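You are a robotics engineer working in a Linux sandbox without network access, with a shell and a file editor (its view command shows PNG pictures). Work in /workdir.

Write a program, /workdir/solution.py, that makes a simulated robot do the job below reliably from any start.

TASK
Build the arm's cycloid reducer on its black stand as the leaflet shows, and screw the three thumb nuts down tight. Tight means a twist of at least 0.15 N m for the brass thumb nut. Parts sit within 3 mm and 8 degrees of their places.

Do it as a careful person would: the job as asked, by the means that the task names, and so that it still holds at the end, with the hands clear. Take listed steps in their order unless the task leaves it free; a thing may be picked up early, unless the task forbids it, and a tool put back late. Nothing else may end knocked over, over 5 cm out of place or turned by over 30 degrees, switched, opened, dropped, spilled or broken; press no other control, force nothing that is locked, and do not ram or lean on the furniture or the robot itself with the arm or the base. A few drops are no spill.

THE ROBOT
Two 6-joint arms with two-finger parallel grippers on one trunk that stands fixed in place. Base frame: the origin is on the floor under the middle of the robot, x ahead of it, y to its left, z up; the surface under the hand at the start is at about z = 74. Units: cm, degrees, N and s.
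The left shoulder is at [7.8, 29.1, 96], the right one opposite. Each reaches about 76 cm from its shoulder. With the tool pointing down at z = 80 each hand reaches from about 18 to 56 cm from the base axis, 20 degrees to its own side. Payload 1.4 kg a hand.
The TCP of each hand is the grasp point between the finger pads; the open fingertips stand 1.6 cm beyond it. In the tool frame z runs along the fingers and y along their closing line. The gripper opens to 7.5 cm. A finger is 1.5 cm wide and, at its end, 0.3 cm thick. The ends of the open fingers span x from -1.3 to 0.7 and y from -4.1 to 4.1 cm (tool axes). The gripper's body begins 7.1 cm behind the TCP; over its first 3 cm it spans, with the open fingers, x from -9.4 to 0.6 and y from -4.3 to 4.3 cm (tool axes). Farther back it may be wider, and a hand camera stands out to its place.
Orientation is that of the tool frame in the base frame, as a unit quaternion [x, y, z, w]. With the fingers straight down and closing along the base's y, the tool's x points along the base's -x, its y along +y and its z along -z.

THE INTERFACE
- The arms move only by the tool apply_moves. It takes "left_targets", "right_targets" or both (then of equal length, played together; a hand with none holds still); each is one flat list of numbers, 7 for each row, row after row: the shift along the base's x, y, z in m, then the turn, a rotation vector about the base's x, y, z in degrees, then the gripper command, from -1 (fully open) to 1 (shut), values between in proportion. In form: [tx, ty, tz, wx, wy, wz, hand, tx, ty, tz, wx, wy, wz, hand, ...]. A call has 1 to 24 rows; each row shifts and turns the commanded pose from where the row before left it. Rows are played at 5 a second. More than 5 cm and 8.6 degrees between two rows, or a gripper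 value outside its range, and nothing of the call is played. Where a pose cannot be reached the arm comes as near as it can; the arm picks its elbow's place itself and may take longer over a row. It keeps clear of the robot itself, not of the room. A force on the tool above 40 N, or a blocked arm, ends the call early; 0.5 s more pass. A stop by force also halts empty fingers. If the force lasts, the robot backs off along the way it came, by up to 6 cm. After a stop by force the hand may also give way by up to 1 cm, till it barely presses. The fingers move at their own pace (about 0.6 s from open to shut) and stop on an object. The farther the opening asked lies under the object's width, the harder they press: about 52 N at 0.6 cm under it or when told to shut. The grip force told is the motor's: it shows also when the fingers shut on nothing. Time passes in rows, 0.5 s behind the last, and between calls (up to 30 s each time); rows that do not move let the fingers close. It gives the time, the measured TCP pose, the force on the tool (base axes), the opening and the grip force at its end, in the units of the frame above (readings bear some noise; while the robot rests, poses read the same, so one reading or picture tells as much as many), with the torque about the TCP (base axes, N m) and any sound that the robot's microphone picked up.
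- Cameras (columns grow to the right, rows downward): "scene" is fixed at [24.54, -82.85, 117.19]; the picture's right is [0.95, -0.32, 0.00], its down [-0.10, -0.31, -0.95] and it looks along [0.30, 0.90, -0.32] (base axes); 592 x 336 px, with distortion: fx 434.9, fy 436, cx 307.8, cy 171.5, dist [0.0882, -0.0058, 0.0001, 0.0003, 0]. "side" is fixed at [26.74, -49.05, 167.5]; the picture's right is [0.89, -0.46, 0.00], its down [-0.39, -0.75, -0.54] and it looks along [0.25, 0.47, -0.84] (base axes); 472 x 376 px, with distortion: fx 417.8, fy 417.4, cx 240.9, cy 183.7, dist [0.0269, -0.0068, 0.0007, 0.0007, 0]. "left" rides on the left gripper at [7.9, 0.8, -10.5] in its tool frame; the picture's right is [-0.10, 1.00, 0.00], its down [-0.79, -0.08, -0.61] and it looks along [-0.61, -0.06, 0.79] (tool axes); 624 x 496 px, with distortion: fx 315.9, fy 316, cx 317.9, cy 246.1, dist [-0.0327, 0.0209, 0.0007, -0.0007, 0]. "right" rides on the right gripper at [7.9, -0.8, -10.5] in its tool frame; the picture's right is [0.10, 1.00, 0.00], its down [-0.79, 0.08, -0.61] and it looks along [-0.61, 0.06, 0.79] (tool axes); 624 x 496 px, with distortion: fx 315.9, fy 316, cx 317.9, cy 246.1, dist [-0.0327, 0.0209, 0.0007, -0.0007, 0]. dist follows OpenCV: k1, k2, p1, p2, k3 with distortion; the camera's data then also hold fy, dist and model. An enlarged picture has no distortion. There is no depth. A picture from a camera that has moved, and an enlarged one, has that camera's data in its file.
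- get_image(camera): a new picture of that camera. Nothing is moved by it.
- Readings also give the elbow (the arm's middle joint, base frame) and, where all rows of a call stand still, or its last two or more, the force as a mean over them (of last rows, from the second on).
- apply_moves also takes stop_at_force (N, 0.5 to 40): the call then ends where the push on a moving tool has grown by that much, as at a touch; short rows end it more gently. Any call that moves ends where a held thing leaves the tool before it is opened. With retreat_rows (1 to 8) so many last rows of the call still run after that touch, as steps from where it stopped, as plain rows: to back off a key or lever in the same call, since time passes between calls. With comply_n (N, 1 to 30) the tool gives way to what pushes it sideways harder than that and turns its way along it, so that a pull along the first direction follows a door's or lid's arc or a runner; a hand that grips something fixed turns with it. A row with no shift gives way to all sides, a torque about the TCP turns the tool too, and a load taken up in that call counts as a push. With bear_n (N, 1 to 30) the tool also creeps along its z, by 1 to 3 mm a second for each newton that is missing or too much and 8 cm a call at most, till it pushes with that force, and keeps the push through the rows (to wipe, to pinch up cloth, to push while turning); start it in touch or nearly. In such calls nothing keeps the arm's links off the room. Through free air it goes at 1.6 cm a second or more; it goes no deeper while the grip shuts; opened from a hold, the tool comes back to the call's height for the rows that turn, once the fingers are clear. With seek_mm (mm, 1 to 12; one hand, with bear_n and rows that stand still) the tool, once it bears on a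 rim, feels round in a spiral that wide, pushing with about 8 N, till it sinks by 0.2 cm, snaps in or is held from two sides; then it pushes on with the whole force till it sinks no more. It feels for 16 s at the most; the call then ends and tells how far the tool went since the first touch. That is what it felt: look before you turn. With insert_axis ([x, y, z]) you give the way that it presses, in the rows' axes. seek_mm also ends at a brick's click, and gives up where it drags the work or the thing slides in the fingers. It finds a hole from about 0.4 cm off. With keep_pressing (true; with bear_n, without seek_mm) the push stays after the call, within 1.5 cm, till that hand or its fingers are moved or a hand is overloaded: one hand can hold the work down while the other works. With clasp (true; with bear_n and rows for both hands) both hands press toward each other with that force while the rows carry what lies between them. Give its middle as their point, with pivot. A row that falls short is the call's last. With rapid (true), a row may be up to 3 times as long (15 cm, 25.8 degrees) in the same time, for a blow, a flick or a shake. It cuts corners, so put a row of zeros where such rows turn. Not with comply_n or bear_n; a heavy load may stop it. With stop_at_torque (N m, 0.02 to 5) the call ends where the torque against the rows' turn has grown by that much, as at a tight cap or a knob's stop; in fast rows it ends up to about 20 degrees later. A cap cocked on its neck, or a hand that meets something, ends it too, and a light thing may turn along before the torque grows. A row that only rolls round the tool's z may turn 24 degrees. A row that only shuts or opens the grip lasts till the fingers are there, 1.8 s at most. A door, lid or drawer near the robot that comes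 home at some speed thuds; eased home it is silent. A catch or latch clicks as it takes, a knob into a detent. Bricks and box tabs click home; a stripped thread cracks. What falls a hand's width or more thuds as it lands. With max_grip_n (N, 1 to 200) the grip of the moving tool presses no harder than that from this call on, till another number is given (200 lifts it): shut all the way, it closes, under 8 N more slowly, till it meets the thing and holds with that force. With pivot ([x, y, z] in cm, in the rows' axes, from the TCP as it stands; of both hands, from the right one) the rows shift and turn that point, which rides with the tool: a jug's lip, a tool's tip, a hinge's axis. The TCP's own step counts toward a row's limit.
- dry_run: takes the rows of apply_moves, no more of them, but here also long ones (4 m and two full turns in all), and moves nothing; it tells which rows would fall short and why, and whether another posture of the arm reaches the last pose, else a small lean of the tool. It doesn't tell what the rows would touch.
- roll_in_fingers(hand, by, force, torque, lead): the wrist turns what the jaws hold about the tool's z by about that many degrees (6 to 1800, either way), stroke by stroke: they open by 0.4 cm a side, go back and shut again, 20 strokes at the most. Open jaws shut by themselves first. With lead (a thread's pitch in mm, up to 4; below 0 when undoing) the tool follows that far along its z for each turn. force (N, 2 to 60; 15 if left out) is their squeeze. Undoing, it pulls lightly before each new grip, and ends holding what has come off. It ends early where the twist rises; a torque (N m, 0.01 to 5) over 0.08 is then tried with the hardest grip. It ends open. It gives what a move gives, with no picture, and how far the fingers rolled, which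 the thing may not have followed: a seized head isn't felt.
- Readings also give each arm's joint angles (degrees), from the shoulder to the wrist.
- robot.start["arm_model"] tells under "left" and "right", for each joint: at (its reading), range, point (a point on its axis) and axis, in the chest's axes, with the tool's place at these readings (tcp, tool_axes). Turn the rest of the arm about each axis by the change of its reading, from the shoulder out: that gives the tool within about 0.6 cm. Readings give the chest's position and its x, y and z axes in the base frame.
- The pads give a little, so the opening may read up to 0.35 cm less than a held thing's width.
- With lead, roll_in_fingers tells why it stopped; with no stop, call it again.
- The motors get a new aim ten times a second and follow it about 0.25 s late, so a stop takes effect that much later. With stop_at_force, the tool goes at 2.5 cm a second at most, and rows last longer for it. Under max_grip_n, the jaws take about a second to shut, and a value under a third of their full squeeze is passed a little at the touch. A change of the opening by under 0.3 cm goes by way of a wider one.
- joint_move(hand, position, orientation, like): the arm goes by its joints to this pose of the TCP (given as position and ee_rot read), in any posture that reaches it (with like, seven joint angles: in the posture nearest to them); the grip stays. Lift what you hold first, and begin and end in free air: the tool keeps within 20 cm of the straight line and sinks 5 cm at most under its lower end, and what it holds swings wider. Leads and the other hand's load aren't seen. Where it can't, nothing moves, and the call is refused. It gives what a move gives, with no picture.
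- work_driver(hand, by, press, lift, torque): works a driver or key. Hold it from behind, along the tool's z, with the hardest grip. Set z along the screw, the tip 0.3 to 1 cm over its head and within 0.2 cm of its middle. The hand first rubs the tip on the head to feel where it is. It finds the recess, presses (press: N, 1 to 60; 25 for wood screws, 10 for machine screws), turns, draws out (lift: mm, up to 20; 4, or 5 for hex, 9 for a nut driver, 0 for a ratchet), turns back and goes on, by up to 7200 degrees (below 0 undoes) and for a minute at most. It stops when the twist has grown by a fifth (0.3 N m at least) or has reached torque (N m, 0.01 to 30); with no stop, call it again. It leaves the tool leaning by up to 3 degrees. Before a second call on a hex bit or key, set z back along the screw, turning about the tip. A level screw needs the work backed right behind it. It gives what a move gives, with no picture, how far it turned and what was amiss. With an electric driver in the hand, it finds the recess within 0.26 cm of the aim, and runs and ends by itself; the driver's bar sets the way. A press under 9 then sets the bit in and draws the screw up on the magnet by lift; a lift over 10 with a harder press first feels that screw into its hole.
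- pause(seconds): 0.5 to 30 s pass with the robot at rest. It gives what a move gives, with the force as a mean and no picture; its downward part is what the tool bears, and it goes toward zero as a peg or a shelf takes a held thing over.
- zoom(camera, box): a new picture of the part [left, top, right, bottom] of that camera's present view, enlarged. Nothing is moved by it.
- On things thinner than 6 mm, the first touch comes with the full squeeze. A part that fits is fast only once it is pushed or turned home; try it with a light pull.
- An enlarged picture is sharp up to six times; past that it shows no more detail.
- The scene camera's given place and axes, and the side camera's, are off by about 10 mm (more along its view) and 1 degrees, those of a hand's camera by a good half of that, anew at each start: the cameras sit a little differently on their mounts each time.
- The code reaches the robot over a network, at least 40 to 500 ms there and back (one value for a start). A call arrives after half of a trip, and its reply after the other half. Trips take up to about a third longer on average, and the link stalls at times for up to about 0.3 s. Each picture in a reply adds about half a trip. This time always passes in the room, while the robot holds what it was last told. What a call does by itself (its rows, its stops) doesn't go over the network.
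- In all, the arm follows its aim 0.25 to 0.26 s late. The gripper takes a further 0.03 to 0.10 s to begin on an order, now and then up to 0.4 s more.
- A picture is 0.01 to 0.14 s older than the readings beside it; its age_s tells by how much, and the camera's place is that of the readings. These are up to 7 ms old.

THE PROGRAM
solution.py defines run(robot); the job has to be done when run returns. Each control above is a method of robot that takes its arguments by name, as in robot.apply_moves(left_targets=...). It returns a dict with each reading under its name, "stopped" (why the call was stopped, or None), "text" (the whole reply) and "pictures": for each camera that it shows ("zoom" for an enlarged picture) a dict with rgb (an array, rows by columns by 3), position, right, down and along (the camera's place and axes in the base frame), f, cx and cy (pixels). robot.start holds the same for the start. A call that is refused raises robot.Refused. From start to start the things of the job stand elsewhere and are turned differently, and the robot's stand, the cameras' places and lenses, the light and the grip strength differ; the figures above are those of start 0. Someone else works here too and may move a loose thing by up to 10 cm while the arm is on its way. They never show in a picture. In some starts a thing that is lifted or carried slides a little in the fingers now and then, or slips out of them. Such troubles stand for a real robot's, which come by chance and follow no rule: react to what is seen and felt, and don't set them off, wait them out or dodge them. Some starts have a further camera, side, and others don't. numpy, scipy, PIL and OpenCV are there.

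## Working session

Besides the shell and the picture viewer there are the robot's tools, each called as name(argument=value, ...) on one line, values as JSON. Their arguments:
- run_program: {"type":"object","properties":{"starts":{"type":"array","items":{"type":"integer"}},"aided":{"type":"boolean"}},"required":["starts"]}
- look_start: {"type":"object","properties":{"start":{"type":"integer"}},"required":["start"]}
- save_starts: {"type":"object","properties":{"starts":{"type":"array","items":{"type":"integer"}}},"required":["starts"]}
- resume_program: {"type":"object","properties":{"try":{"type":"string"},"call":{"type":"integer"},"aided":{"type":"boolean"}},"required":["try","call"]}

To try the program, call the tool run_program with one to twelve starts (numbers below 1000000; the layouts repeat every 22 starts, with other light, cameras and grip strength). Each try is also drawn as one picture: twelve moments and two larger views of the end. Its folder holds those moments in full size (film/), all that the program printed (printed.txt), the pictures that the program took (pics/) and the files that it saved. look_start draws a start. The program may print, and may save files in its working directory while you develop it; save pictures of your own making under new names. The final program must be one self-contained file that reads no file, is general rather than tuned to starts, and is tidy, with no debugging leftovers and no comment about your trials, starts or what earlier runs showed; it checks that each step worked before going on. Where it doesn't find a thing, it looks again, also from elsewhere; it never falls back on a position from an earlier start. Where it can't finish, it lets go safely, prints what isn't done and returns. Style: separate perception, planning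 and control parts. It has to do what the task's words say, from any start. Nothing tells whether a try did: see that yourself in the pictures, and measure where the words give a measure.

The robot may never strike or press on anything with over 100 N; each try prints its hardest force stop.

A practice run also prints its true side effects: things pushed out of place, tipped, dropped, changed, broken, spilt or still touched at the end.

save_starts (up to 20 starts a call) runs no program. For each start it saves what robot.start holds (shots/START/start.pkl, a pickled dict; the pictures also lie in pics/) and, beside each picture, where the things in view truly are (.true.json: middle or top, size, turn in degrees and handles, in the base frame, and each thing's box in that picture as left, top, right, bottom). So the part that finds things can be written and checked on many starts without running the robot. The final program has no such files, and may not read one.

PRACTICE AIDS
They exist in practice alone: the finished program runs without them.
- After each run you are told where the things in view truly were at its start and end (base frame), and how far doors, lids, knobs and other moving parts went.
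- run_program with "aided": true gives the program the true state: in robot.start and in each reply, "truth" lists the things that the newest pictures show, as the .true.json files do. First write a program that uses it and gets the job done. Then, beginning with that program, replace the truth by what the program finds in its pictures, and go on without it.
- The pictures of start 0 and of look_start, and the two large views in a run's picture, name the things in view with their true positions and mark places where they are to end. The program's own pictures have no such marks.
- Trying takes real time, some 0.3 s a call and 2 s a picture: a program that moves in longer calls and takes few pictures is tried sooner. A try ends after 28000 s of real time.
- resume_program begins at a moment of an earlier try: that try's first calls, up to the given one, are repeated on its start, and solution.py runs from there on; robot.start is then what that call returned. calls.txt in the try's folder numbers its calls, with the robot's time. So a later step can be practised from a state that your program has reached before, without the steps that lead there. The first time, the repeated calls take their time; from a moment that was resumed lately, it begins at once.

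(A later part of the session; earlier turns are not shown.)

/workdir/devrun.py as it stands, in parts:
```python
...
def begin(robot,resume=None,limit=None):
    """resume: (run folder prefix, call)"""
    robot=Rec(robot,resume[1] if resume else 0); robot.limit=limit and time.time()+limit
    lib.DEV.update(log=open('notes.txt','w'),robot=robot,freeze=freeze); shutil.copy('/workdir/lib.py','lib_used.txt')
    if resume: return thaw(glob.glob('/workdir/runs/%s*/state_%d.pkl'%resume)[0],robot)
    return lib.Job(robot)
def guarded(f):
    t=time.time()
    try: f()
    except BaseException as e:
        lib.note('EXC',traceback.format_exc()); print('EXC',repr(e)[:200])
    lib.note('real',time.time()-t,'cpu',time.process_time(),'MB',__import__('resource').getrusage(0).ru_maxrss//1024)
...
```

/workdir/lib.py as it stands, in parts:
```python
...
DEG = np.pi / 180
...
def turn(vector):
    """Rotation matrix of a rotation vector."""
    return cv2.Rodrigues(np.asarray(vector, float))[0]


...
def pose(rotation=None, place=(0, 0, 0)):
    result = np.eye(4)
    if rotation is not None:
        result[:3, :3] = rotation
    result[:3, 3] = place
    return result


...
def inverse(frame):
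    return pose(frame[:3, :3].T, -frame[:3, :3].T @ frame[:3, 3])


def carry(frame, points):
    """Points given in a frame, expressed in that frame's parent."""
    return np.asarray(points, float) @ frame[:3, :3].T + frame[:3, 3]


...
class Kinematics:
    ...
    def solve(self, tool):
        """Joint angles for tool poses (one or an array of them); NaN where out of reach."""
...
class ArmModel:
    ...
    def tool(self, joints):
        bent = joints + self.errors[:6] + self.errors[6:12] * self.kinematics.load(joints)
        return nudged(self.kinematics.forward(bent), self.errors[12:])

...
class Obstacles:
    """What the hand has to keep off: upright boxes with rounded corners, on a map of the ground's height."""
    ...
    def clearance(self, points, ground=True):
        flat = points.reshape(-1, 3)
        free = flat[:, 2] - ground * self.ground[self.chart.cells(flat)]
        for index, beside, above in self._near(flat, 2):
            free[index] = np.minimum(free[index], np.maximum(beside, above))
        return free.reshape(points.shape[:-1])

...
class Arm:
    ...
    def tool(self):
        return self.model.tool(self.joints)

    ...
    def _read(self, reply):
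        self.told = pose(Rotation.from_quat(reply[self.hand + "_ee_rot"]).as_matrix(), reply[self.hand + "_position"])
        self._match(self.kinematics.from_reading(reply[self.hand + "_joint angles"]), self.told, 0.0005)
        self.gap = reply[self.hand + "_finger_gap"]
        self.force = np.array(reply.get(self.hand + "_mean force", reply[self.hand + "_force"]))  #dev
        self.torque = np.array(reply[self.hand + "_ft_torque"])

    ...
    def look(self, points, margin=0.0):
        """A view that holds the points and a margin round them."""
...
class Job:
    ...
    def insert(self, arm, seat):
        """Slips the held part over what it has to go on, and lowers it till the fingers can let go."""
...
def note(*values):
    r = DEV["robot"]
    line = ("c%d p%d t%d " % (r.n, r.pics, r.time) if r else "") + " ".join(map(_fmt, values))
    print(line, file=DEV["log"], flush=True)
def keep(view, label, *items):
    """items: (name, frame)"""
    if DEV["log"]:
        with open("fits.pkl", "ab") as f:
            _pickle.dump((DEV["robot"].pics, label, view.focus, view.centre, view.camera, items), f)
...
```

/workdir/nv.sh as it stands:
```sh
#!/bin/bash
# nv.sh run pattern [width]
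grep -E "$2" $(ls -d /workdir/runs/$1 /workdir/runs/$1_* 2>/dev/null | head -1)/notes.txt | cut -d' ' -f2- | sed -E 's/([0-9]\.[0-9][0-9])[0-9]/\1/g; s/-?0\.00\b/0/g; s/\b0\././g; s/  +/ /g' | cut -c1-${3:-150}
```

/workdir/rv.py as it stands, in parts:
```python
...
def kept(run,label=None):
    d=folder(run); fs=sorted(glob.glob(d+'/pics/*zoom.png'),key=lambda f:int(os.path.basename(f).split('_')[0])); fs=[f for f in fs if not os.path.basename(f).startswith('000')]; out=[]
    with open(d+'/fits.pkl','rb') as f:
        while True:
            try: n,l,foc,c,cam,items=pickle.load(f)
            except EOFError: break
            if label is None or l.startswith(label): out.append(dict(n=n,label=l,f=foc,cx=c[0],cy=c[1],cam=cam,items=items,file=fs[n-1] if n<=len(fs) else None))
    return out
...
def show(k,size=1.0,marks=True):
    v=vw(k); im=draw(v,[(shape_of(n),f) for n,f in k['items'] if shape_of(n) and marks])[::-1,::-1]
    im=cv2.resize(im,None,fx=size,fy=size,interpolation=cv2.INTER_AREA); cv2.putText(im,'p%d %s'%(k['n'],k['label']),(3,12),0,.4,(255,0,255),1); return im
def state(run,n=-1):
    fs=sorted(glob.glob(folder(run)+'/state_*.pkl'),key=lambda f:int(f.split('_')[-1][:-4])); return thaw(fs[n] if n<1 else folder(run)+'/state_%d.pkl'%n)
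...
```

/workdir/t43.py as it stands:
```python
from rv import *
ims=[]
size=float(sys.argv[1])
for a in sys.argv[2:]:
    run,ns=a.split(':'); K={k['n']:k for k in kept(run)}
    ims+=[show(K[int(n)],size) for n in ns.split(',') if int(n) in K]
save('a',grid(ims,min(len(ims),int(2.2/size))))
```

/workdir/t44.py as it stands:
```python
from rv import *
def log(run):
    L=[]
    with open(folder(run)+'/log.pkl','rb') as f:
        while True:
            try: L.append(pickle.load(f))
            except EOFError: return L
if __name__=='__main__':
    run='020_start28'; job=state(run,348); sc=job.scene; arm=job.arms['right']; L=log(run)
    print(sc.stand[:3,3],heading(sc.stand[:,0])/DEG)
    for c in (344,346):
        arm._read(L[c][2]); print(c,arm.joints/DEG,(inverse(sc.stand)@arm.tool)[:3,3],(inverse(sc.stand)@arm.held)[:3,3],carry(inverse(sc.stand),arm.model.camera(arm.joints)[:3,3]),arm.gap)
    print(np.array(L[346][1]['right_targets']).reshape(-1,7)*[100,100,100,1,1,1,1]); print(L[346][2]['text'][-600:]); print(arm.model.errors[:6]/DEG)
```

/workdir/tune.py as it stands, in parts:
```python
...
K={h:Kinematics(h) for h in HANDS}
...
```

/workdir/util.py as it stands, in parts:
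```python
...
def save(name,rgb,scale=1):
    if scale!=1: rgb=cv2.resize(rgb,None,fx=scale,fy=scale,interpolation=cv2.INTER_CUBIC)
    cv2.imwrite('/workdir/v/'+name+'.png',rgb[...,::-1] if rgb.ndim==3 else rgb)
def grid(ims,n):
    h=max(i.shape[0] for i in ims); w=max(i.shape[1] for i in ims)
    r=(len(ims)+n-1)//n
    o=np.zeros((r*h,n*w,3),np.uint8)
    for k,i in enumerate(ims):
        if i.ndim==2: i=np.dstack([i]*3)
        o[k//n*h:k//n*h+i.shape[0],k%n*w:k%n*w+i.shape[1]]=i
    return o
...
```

View /workdir/v/a.png

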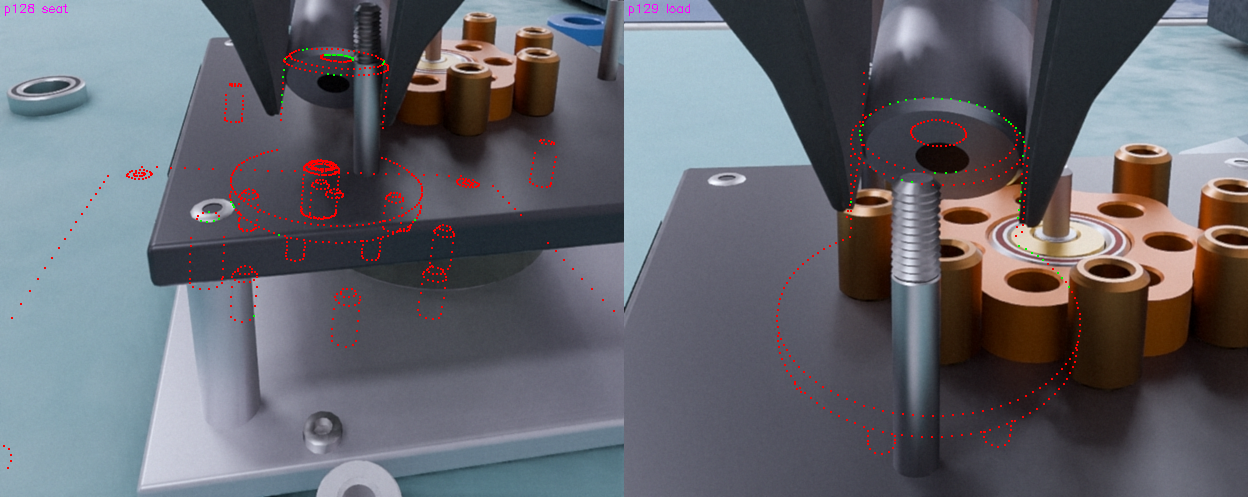

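```bash
cd /workdir; cat > t45.py <<'E'
from t44 import *
run='020_start28'; job=state(run,348); sc=job.scene; arm=job.arms['right']; L=log(run)
for c in range(344,352):
    r=L[c][2]; print(c,L[c][0],r.get('time'),r.get('right_position'),r.get('right_force'),{k:(v['position'],v.get('age_s')) for k,v in r['pictures'].items()})
for k in kept(run):
    if k['n'] in(127,128,129): print(k['n'],k['file'][-20:],carry(inverse(sc.stand),k['cam'][:3,3]),k['f'])
E
python t45.py; cat runs/020_start28/pics/128_zoom.json; ./nv.sh 020_start28 'calibration|mount|  sight' 200 | sed -n '1,9p;50,56p'
```

```text
344 apply_moves 641.5 [64.69, -8.79, 79.77] [8.4, 3.0, -1.8] {}
345 zoom None None None {'zoom': (array([ 53.42, -14.33,  84.06]), 0.023)}
346 apply_moves 645.7 [45.75, -23.54, 86.76] [-5.0, 1.0, 0.3] {}
347 zoom None None None {'zoom': (array([ 34.58, -31.14,  90.15]), 0.015)}
348 zoom None None None {'zoom': (array([ 34.05, -31.18,  90.04]), 0.024)}
349 joint_move 648.1 [45.19, -23.55, 86.21] [0.1, 0.4, -1.3] {}
350 apply_moves 649.5 [45.13, -23.53, 86.21] [0.0, -0.4, -0.5] {}
351 apply_moves 653.1 [28.46, 0.17, 78.66] [2.7, 0.1, 1.0] {}
127 28/pics/391_zoom.png [-1.095 11.409  3.171] 921.5
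128 28/pics/393_zoom.png [ -2.158 -14.017   9.42 ] 589.0
129 28/pics/394_zoom.png [ -2.516 -14.429   9.245] 969.2
{"position": [31.65, -12.72, 87.83], "right": [-0.9958, -0.0704, 0.0584], "down": [-0.0073, 0.6977, 0.7164], "along": [-0.0912, 0.713, -0.6952], "f": 1746.5, "cx": 267.9, "cy": 500.9, "age_s": 0.042}p3 t10 mount .87 (-.15 .14 -.90 0 0 .01)
p3 t10 calibration 1 (0 0 0 0 0 0) [(45.32 -23.15 80.2) (-.22 .29 .25 .42 1.21 .88 -0 0 0 .02 0 0 0 0 -0 -.05 .02 .03)]
p5 t18 calibration 3 (.21 .20 .25 .12 .18 .69) [(45.49 -23.09 80.2) (-.07 .15 -.42 .79 1.28 .84 0 .05 0 .02 .21 -0 .02 -.01 -.01 0 -.02 .05)]
p11 t37 calibration 9 (.33 1.40 .77 .35 .33 .71) [(45.47 -22.83 80.2) (-.05 -.41 .78 .33 1.36 .98 -0 .03 -.01 .20 -.48 0 .06 -.04 .05 .24 -.08 .09)]
p13 t49 mount .71 (-.48 -.78 .23 -0 0 0)
p13 t49 calibration 10 (.29 1.34 .73 .33 .31 .67) [(47.42 -21.38 80.2) (2.04 -.19 .52 .42 1.37 .96 0 .03 -.02 .23 -.50 0 .05 -.04 .06 .23 -.07 .09) (1.89 -.73 -.01 -4.53 -.06 1.57 -0 0 -0 -.13 0 -0 .0
p15 t58 calibration 12 (.27 1.23 .67 .31 .32 .64) [(47.84 -21.06 80.2) (2.50 -.15 .47 .44 1.38 .95 -0 .03 -.02 .23 -.51 0 .06 -.04 .06 .23 -.07 .09) (2.28 -.44 -.39 -5.05 -.24 1.52 -0 .01 -.01 -.26 .0
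p21 t78 calibration 18 (.52 1.11 .57 .44 .28 .74) [(47.53 -21.40 80.19) (2.10 .12 .14 .56 1.40 .89 0 .02 -.02 .26 -.53 0 .04 -.04 .07 .21 -.06 .09) (1.92 -1.35 .23 -5.41 -.01 1.44 0 .06 0 .17 .20 -0 .
p45 t244 sight .65 290 (.12 -.1 -.01 0 0 0) held .72 (0 0 -.08) (.15 .23 -.09)
p113 t540 sight .63 912 (-.06 .04 -.02 0 0 0) held .75 (0 0 -.06) (-.06 -.05 -.09)
p114 t542 sight .63 932 (-.05 .08 0 0 0 0) held .77 (0 0 -.04) (.01 -.07 -.13)
p115 t545 sight .62 825 (-.06 .04 -.02 0 0 0) held .77 (-.01 0 -.05) (-.04 -.11 -.18)
p121 t615 sight .64 1265 (.09 -.02 0 0 0 0) held .77 (0 0 -.01) (0 -.02 -.02)
p122 t617 sight .65 1212 (-.08 .12 0 0 0 0) held .80 (-.01 0 -.04) (.02 -.05 -.06)
p123 t620 sight .64 1223 (-.03 .11 0 0 0 0) held .79 (-.01 0 -.02) (.03 -.06 -.07)
p124 t622 sight .64 1213 (.02 .02 0 0 0 0) held .79 (-.01 0 -.03) (-.04 -.08 -.09)
```

```bash
cd /workdir; cat > t45.py <<'E'
from t44 import *
run='020_start28'; job=state(run,348); sc=job.scene
ims=[]
for k in kept(run):
    if k['n'] in(128,131) and len(ims)<2 and (k['n']==131 or not ims):
        k['items']=[('stand',sc.stand)]+[(p.kind.name,p.frame) for p in sc.loose]; ims.append(show(k,1))
save('a',grid(ims,2))
E
python t45.py
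```

```text
(no output)
```

View /workdir/v/a.png

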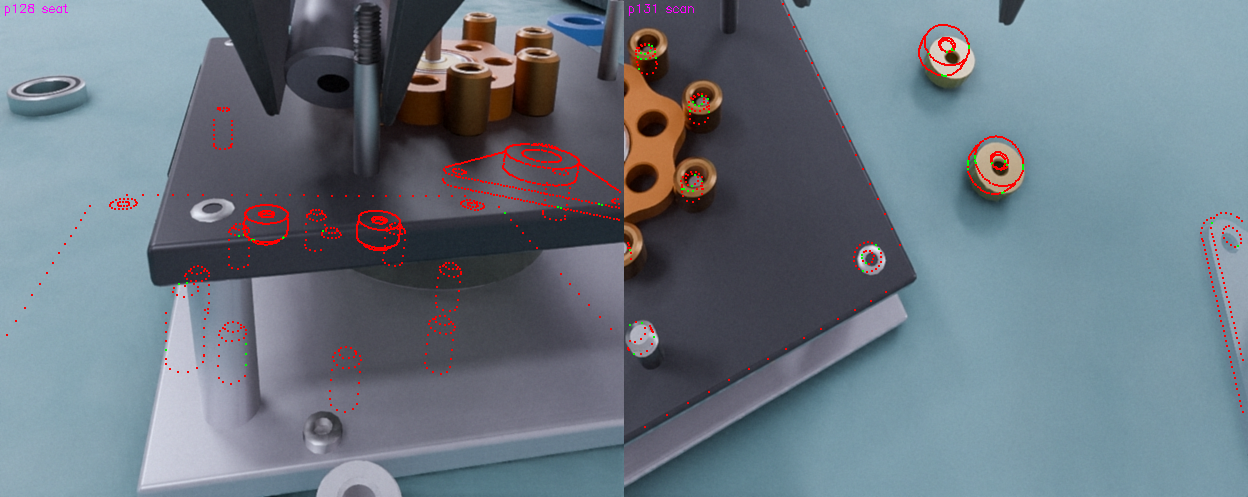

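```bash
cd /workdir; cat > solution.py <<'E'
import sys; sys.path.insert(0,'/workdir')
from devrun import *
from lib import *
def run(robot):
    job=begin(robot,('020_start28',348),900); job.robot.n=346; arm=job.arms['right']; sc=job.scene
    def f():
        for i in range(4):
            arm._read(job.robot.pause(seconds=0.5 if i<2 else 3)); note('pause',arm.joints/DEG,arm.force,arm.torque)
            keep(arm.look(sc.stand[:3,3],100),'x',('stand',sc.stand),*[(p.kind.name,p.frame) for p in sc.loose])
            if i==0: cv2.imwrite('scene.png',robot.get_image(camera='scene')['pictures']['scene']['rgb'][...,::-1])
    guarded(f)
E
```

```text
(no output)
```

resume_program(try="020_start28", call=346)

```text
start 28: the program ran to its end; ended at 659 s after 9 calls; force stops 0; side effects: cyc flange is still touched; picture: runs/021_start28/film.png
truly, at the start (base frame, cm): eccentric cam middle [65.1, 6.3, 74.5], turned 31.0 degrees; small red bearing middle [48.5, 11.2, 74.5], turned 58.0 degrees; lobed disc middle [33.9, -9.8, 74.5], turned -6.0 degrees; bronze roller middle [40.7, -42.8, 74.9], turned -70.0 degrees; bronze roller middle [58.5, -35.6, 74.9], turned 66.0 degrees; bronze roller middle [35.7, -18.1, 74.6], turned 49.0 degrees; bronze roller middle [27.0, -21.9, 74.9], turned -101.0 degrees; bronze roller middle [35.3, -37.9, 74.9], turned -157.0 degrees; bronze roller middle [56.4, -28.2, 74.9], turned 30.0 degrees; bronze roller middle [39.1, -57.1, 74.9], turned -66.0 degrees; bronze roller middle [42.5, -48.1, 74.9], turned -144.0 degrees; output flange middle [63.9, -8.4, 76.1], turned 61.0 degrees; large black bearing middle [45.0, 2.2, 74.5], turned -111.0 degrees; reducer cover middle [77.3, -19.1, 75.0], turned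 -75.0 degrees; white spacer middle [35.6, -27.3, 74.9], turned 49.0 degrees; white spacer middle [17.2, -47.7, 74.9], turned -84.0 degrees
truly, at the end (base frame, cm): eccentric cam middle [45.4, -23.1, 80.7], turned -135.0 degrees; small red bearing middle [45.5, -23.2, 80.7], turned 27.0 degrees; lobed disc middle [45.5, -23.0, 80.7], turned -84.0 degrees; bronze roller middle [48.0, -25.4, 81.1], turned -40.0 degrees; bronze roller middle [49.0, -23.0, 81.1], turned 78.0 degrees; bronze roller middle [48.0, -20.6, 81.1], turned -24.0 degrees; bronze roller middle [43.2, -25.4, 81.1], turned -138.0 degrees; bronze roller middle [42.2, -23.0, 81.1], turned -134.0 degrees; bronze roller middle [45.6, -19.6, 81.1], turned -2.0 degrees; bronze roller middle [45.6, -26.4, 81.1], turned -25.0 degrees; bronze roller middle [43.2, -20.6, 81.1], turned -132.0 degrees; output flange middle [46.3, -22.2, 87.7], turned 162.0 degrees; large black bearing middle [45.0, 2.2, 74.5], turned -111.0 degrees; reducer cover middle [77.3, -19.1, 75.0], turned -75.0 degrees; white spacer middle [35.6, -27.3, 74.9], turned 49.0 degrees; white spacer middle [17.2, -47.7, 74.9], turned -84.0 degrees
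```

```bash
cd /workdir; cat runs/021_start28/notes.txt | cut -c1-200; ls runs/021_start28/pics; python t43.py .7 021_start28:1,3,5; grep -o '"name": "output flange"[^}]*' runs/021_start28/pics/*.true.json | head -2
```

```text
c347 p0 t647 pause (4.81 15.205 29.884 16.285 16.518 -23.207) (-6.34 -0.15 -1.08) (0.01 -0.09 0)
c349 p1 t649 pause (4.838 15.22 29.412 16.305 16.501 -23.198) (-5.86 0.42 -1.1) (0.05 -0.04 0.05)
c351 p2 t653 pause (4.82 15.267 29.315 16.332 16.5 -23.199) (-5.74 0.05 -0.83) (0.01 -0.07 0.04)
c353 p3 t657 pause (4.781 15.328 29.233 16.327 16.483 -23.21) (-5.23 0.03 -0.75) (0.03 -0.06 0.04)
c354 p4 t657 real 25.187 cpu 0.943 MB 114
395_zoom.json
395_zoom.png
396_scene.json
396_scene.png
398_zoom.json
398_zoom.png
400_zoom.json
400_zoom.png
402_zoom.json
402_zoom.pnggrep: runs/021_start28/pics/*.true.json: No such file or directory
```

View /workdir/v/a.png

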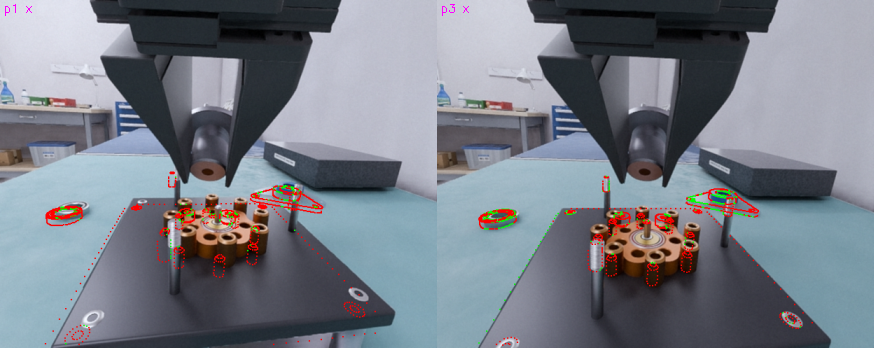

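```bash
cd /workdir; cat > t45.py <<'E'
from t44 import *
run='020_start28'; job=state(run,348); sc=job.scene; arm=job.arms['right']; L=log(run); m=arm.model
k=[k for k in kept(run) if k['n']==127][0]; arm._read(L[344][2]); held=inverse(arm.tool)@k['items'][0][1]
ob=Obstacles(sc); P=carry(held,FLANGE.shape.points)
rows=np.array(L[346][1]['right_targets']).reshape(-1,7); aim=state(run,348).arms['right'].aim; aims=[aim]
for r in rows[::-1]: aim=pose(turn(-r[3:6]*DEG)@aim[:3,:3],aim[:3,3]-100*r[:3]); aims.append(aim)
print(arm.joints/DEG)
for i,a in enumerate(aims[::-1]):
    j=m.kinematics.solve(a); jj=j-np.array([-1,-1,1,-1,1,-1])*arm.FRICTION*(0<i<12); T=m.tool(jj); print(i,(j/DEG).round(1),(inverse(sc.stand)@T@held)[:3,3].round(1),ob.clearance(carry(T,P)).min().round(2))
E
python t45.py; for r in runs/020* runs/017*; do grep -E "load |STOPPED|left the tool" $r/notes.txt | python3 -c "
import sys,re
for l in sys.stdin:
    g=re.findall(r'\(([^)]*)\)',l)
    if 'SETBACK' in l: print('$r',l[:90].strip())
    elif len(g)==2 and (max(abs(float(x)) for x in g[1].split())>3 or max(abs(float(x)) for x in g[0].split())>.45): print('$r',l.strip()[:120])
"; done
```

```text
[ 19.774  76.409 -62.797  43.098   1.289  -3.515]
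0 [ 19.8  74.5 -60.9  42.2   1.3  -3.5] [ 3.1 24.7 -2.7] 2.53
1 [ 18.8  72.8 -58.5  42.1   2.4  -4.8] [ 3.4 23.9 -2.9] 2.3
2 [ 17.4  66.6 -49.3  39.4   3.8  -6.7] [ 4.1 22.2 -1.6] 3.63
3 [ 15.9  60.4 -40.2  36.8   5.3  -8.7] [ 4.6 20.3 -0.4] 5.54
4 [ 14.4  54.2 -31.   34.2   6.8 -10.6] [ 4.8 18.1  0.7] 6.97
5 [ 12.9  48.  -21.9  31.6   8.2 -12.6] [ 4.8 15.7  1.7] 5.72
6 [ 11.4  41.8 -12.8  29.    9.7 -14.5] [ 4.5 13.1  2.5] 8.72
7 [  9.9  35.6  -3.7  26.4  11.2 -16.5] [ 3.9 10.2  3.1] 9.31
8 [  8.4  29.4   5.5  23.8  12.6 -18.4] [3.1 7.3 3.4] 2.22
9 [  6.9  23.   14.5  21.5  14.1 -20.4] [2.  4.3 3.7] 1.99
10 [  5.4  16.2  23.5  19.7  15.7 -22.4] [0.5 1.1 4. ] 1.76
11 [  4.7  13.6  27.1  18.8  16.3 -23.2] [-0.1 -0.2  3.9] 1.66
12 [  4.7  15.7  27.6  17.8  16.3 -23.2] [-0.2 -0.5  2.6] 0.92
13 [  4.7  16.2  28.2  16.8  16.3 -23.2] [-0.2 -0.5  2.2] 0.59
14 [  4.7  16.2  28.2  16.8  16.3 -23.2] [-0.2 -0.5  2.2] 0.59
runs/020_start28 c345 p127 t641 load output flange 0.571 252 (-0.458 0.021 0.441) (0.2 0.037 0.344)
runs/020_start28 c348 p129 t645 load output flange 0.128 267 (-0.58 0.09 0.664) (-0.6 -15.875 0.374)
runs/020_start32 c90 p40 t183 load eccentric cam 0.711 95 (0.057 -0.018 0.075) (-18.12 0.628 -12.372)
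runs/020_start37 c304 p111 t613 load bronze roller 0.570 155 (-0.111 0.162 0.034) (-9.846 -0.902 -6.515)
runs/020_start37 c398 p133 t825 SETBACK stopped in row 8 (left hand): the held thing left the tool; the com
runs/020_start39 c352 p126 t714 load output flange 0.479 261 (0.041 0.022 -0.152) (-8.198 0.2 25.643)
runs/017_start0 c296 p121 t491 load bronze roller 0.433 132 (0.453 -0.137 -0.509) (-2.365 -1.275 5.128)
runs/017_start1 c128 p58 t286 load eccentric cam 0.403 99 (-0.899 0.077 0.629) (-5.354 0.128 -11.342)
runs/017_start1 c132 p60 t294 load eccentric cam 0.457 99 (0.044 -0.005 -0.058) (-57.401 0.936 -120.1)
runs/017_start16 c350 p131 t566 load bronze roller 0.407 97 (0.58 -0.046 -1.315) (0.185 15.372 0.095)
runs/017_start16 c381 p140 t618 load output flange 0.767 246 (-0.03 0 0.021) (3.632 0.183 13.482)
runs/017_start16 c454 p163 t724 load output flange 0.706 249 (-0.007 -0.009 0.001) (2.728 0.069 9.075)
runs/017_start19 c126 p54 t279 SETBACK stopped in row 4 (left hand): the held thing left the tool; the comm
runs/017_start19 c151 p64 t341 SETBACK stopped in row 11 (left hand): the held thing left the tool; the com
runs/017_start19 c466 p179 t935 SETBACK stopped in row 7 (left hand): the held thing left the tool; the com
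runs/017_start4 c409 p155 t776 load output flange 0.775 246 (0.04 0.02 -0.023) (5.704 0.167 23.328)
runs/017_start4 c506 p192 t941 load cover 0.783 187 (0.122 -0.008 0.477) (0.404 -0.575 -3.2)
runs/017_start6 c359 p133 t718 load output flange 0.676 244 (-0.07 0.002 0.007) (-2.741 -0.288 -11.606)
runs/017_start9 c119 p55 t239 load eccentric cam 0.464 93 (-0.596 0.132 0.469) (2.102 0.296 7.521)
runs/017_start9 c123 p57 t247 load eccentric cam 0.456 93 (0.042 -0.004 -0.057) (-4.585 -0.225 -10.22)
runs/017_start9 c126 p59 t250 load eccentric cam 0.442 107 (1.156 -0.053 -0.174) (-3.743 -2.738 -9.03)
runs/017_start9 c129 p61 t253 load eccentric cam 0.429 107 (0.121 -0.012 -0.191) (6.218 0.32 15.577)
runs/017_start9 c132 p63 t256 load eccentric cam 0.420 107 (0.015 -0.001 -0.026) (-9.449 -0.451 -23.594)
runs/017_start9 c141 p69 t264 load eccentric cam 0.457 107 (-0.017 -0 0.022) (1.83 0.103 4.511)
runs/017_start9 c144 p71 t269 load eccentric cam 0.465 107 (0.05 -0.006 -0.079) (2.277 0.129 5.621)
runs/017_start9 c147 p73 t272 load eccentric cam 0.438 106 (0.017 -0.002 -0.028) (3.806 0.192 9.446)
runs/017_start9 c150 p75 t275 load eccentric cam 0.469 107 (0.053 -0.005 -0.081) (-7.78 -0.331 -19.377)
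runs/017_start9 c153 p77 t278 load eccentric cam 0.477 107 (0.074 -0.01 -0.119) (5.005 0.246 12.382)
runs/017_start9 c156 p79 t281 load eccentric cam 0.458 109 (0.01 -0 -0.015) (2.262 0.12 5.55)
runs/017_start9 c162 p83 t287 load eccentric cam 0.461 106 (0.075 -0.008 -0.118) (-7.729 -0.296 -19.163)
runs/017_start9 c165 p85 t290 load eccentric cam 0.444 107 (0.03 -0.003 -0.049) (3.889 0.174 9.554)
runs/017_start9 c168 p87 t293 load eccentric cam 0.477 107 (0.054 -0.006 -0.085) (2.013 0.102 4.93)
runs/017_start9 c174 p91 t298 load eccentric cam 0.474 107 (0.042 -0.004 -0.068) (2.984 0.134 7.299)Traceback (most recent call last):
  File "<string>", line 6, in <module>
    elif len(g)==2 and (max(abs(float(x)) for x in g[1].split())>3 or max(abs(float(x)) for x in g[0].split())>.45): print('runs/017_start14',l.strip()[:120])
                        ~~~^^^^^^^^^^^^^^^^^^^^^^^^^^^^^^^^^^^^^
  File "<string>", line 6, in <genexpr>
    elif len(g)==2 and (max(abs(float(x)) for x in g[1].split())>3 or max(abs(float(x)) for x in g[0].split())>.45): print('runs/017_start14',l.strip()[:120])
                                ~~~~~^^^
ValueError: could not convert string to float: 'the'
```

```bash
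cd /workdir; cat > t46.py <<'E'
from rv import *
import re
ims=[]
for d in sorted(glob.glob('runs/'+sys.argv[1]+'*')):
    run=d[5:]; K={k['n']:k for k in kept(run,'inspect')}; seen={}
    for l in open(d+'/notes.txt'):
        m=re.match(r'c\d+ p(\d+) t\d+ inspect (\D+) ([\d.]+) (\d+)',l)
        if m and float(m[3])<.42:
            seen[m[2]]=seen.get(m[2],0)+1
            if seen[m[2]]<=2:
                im=show(K[int(m[1])],.42); cv2.putText(im,run[9:]+' '+m[3],(3,28),0,.45,(255,255,0),1); ims.append(im)
save('a',grid(ims,5))
E
python t46.py 020
```

```text
(no output)
```

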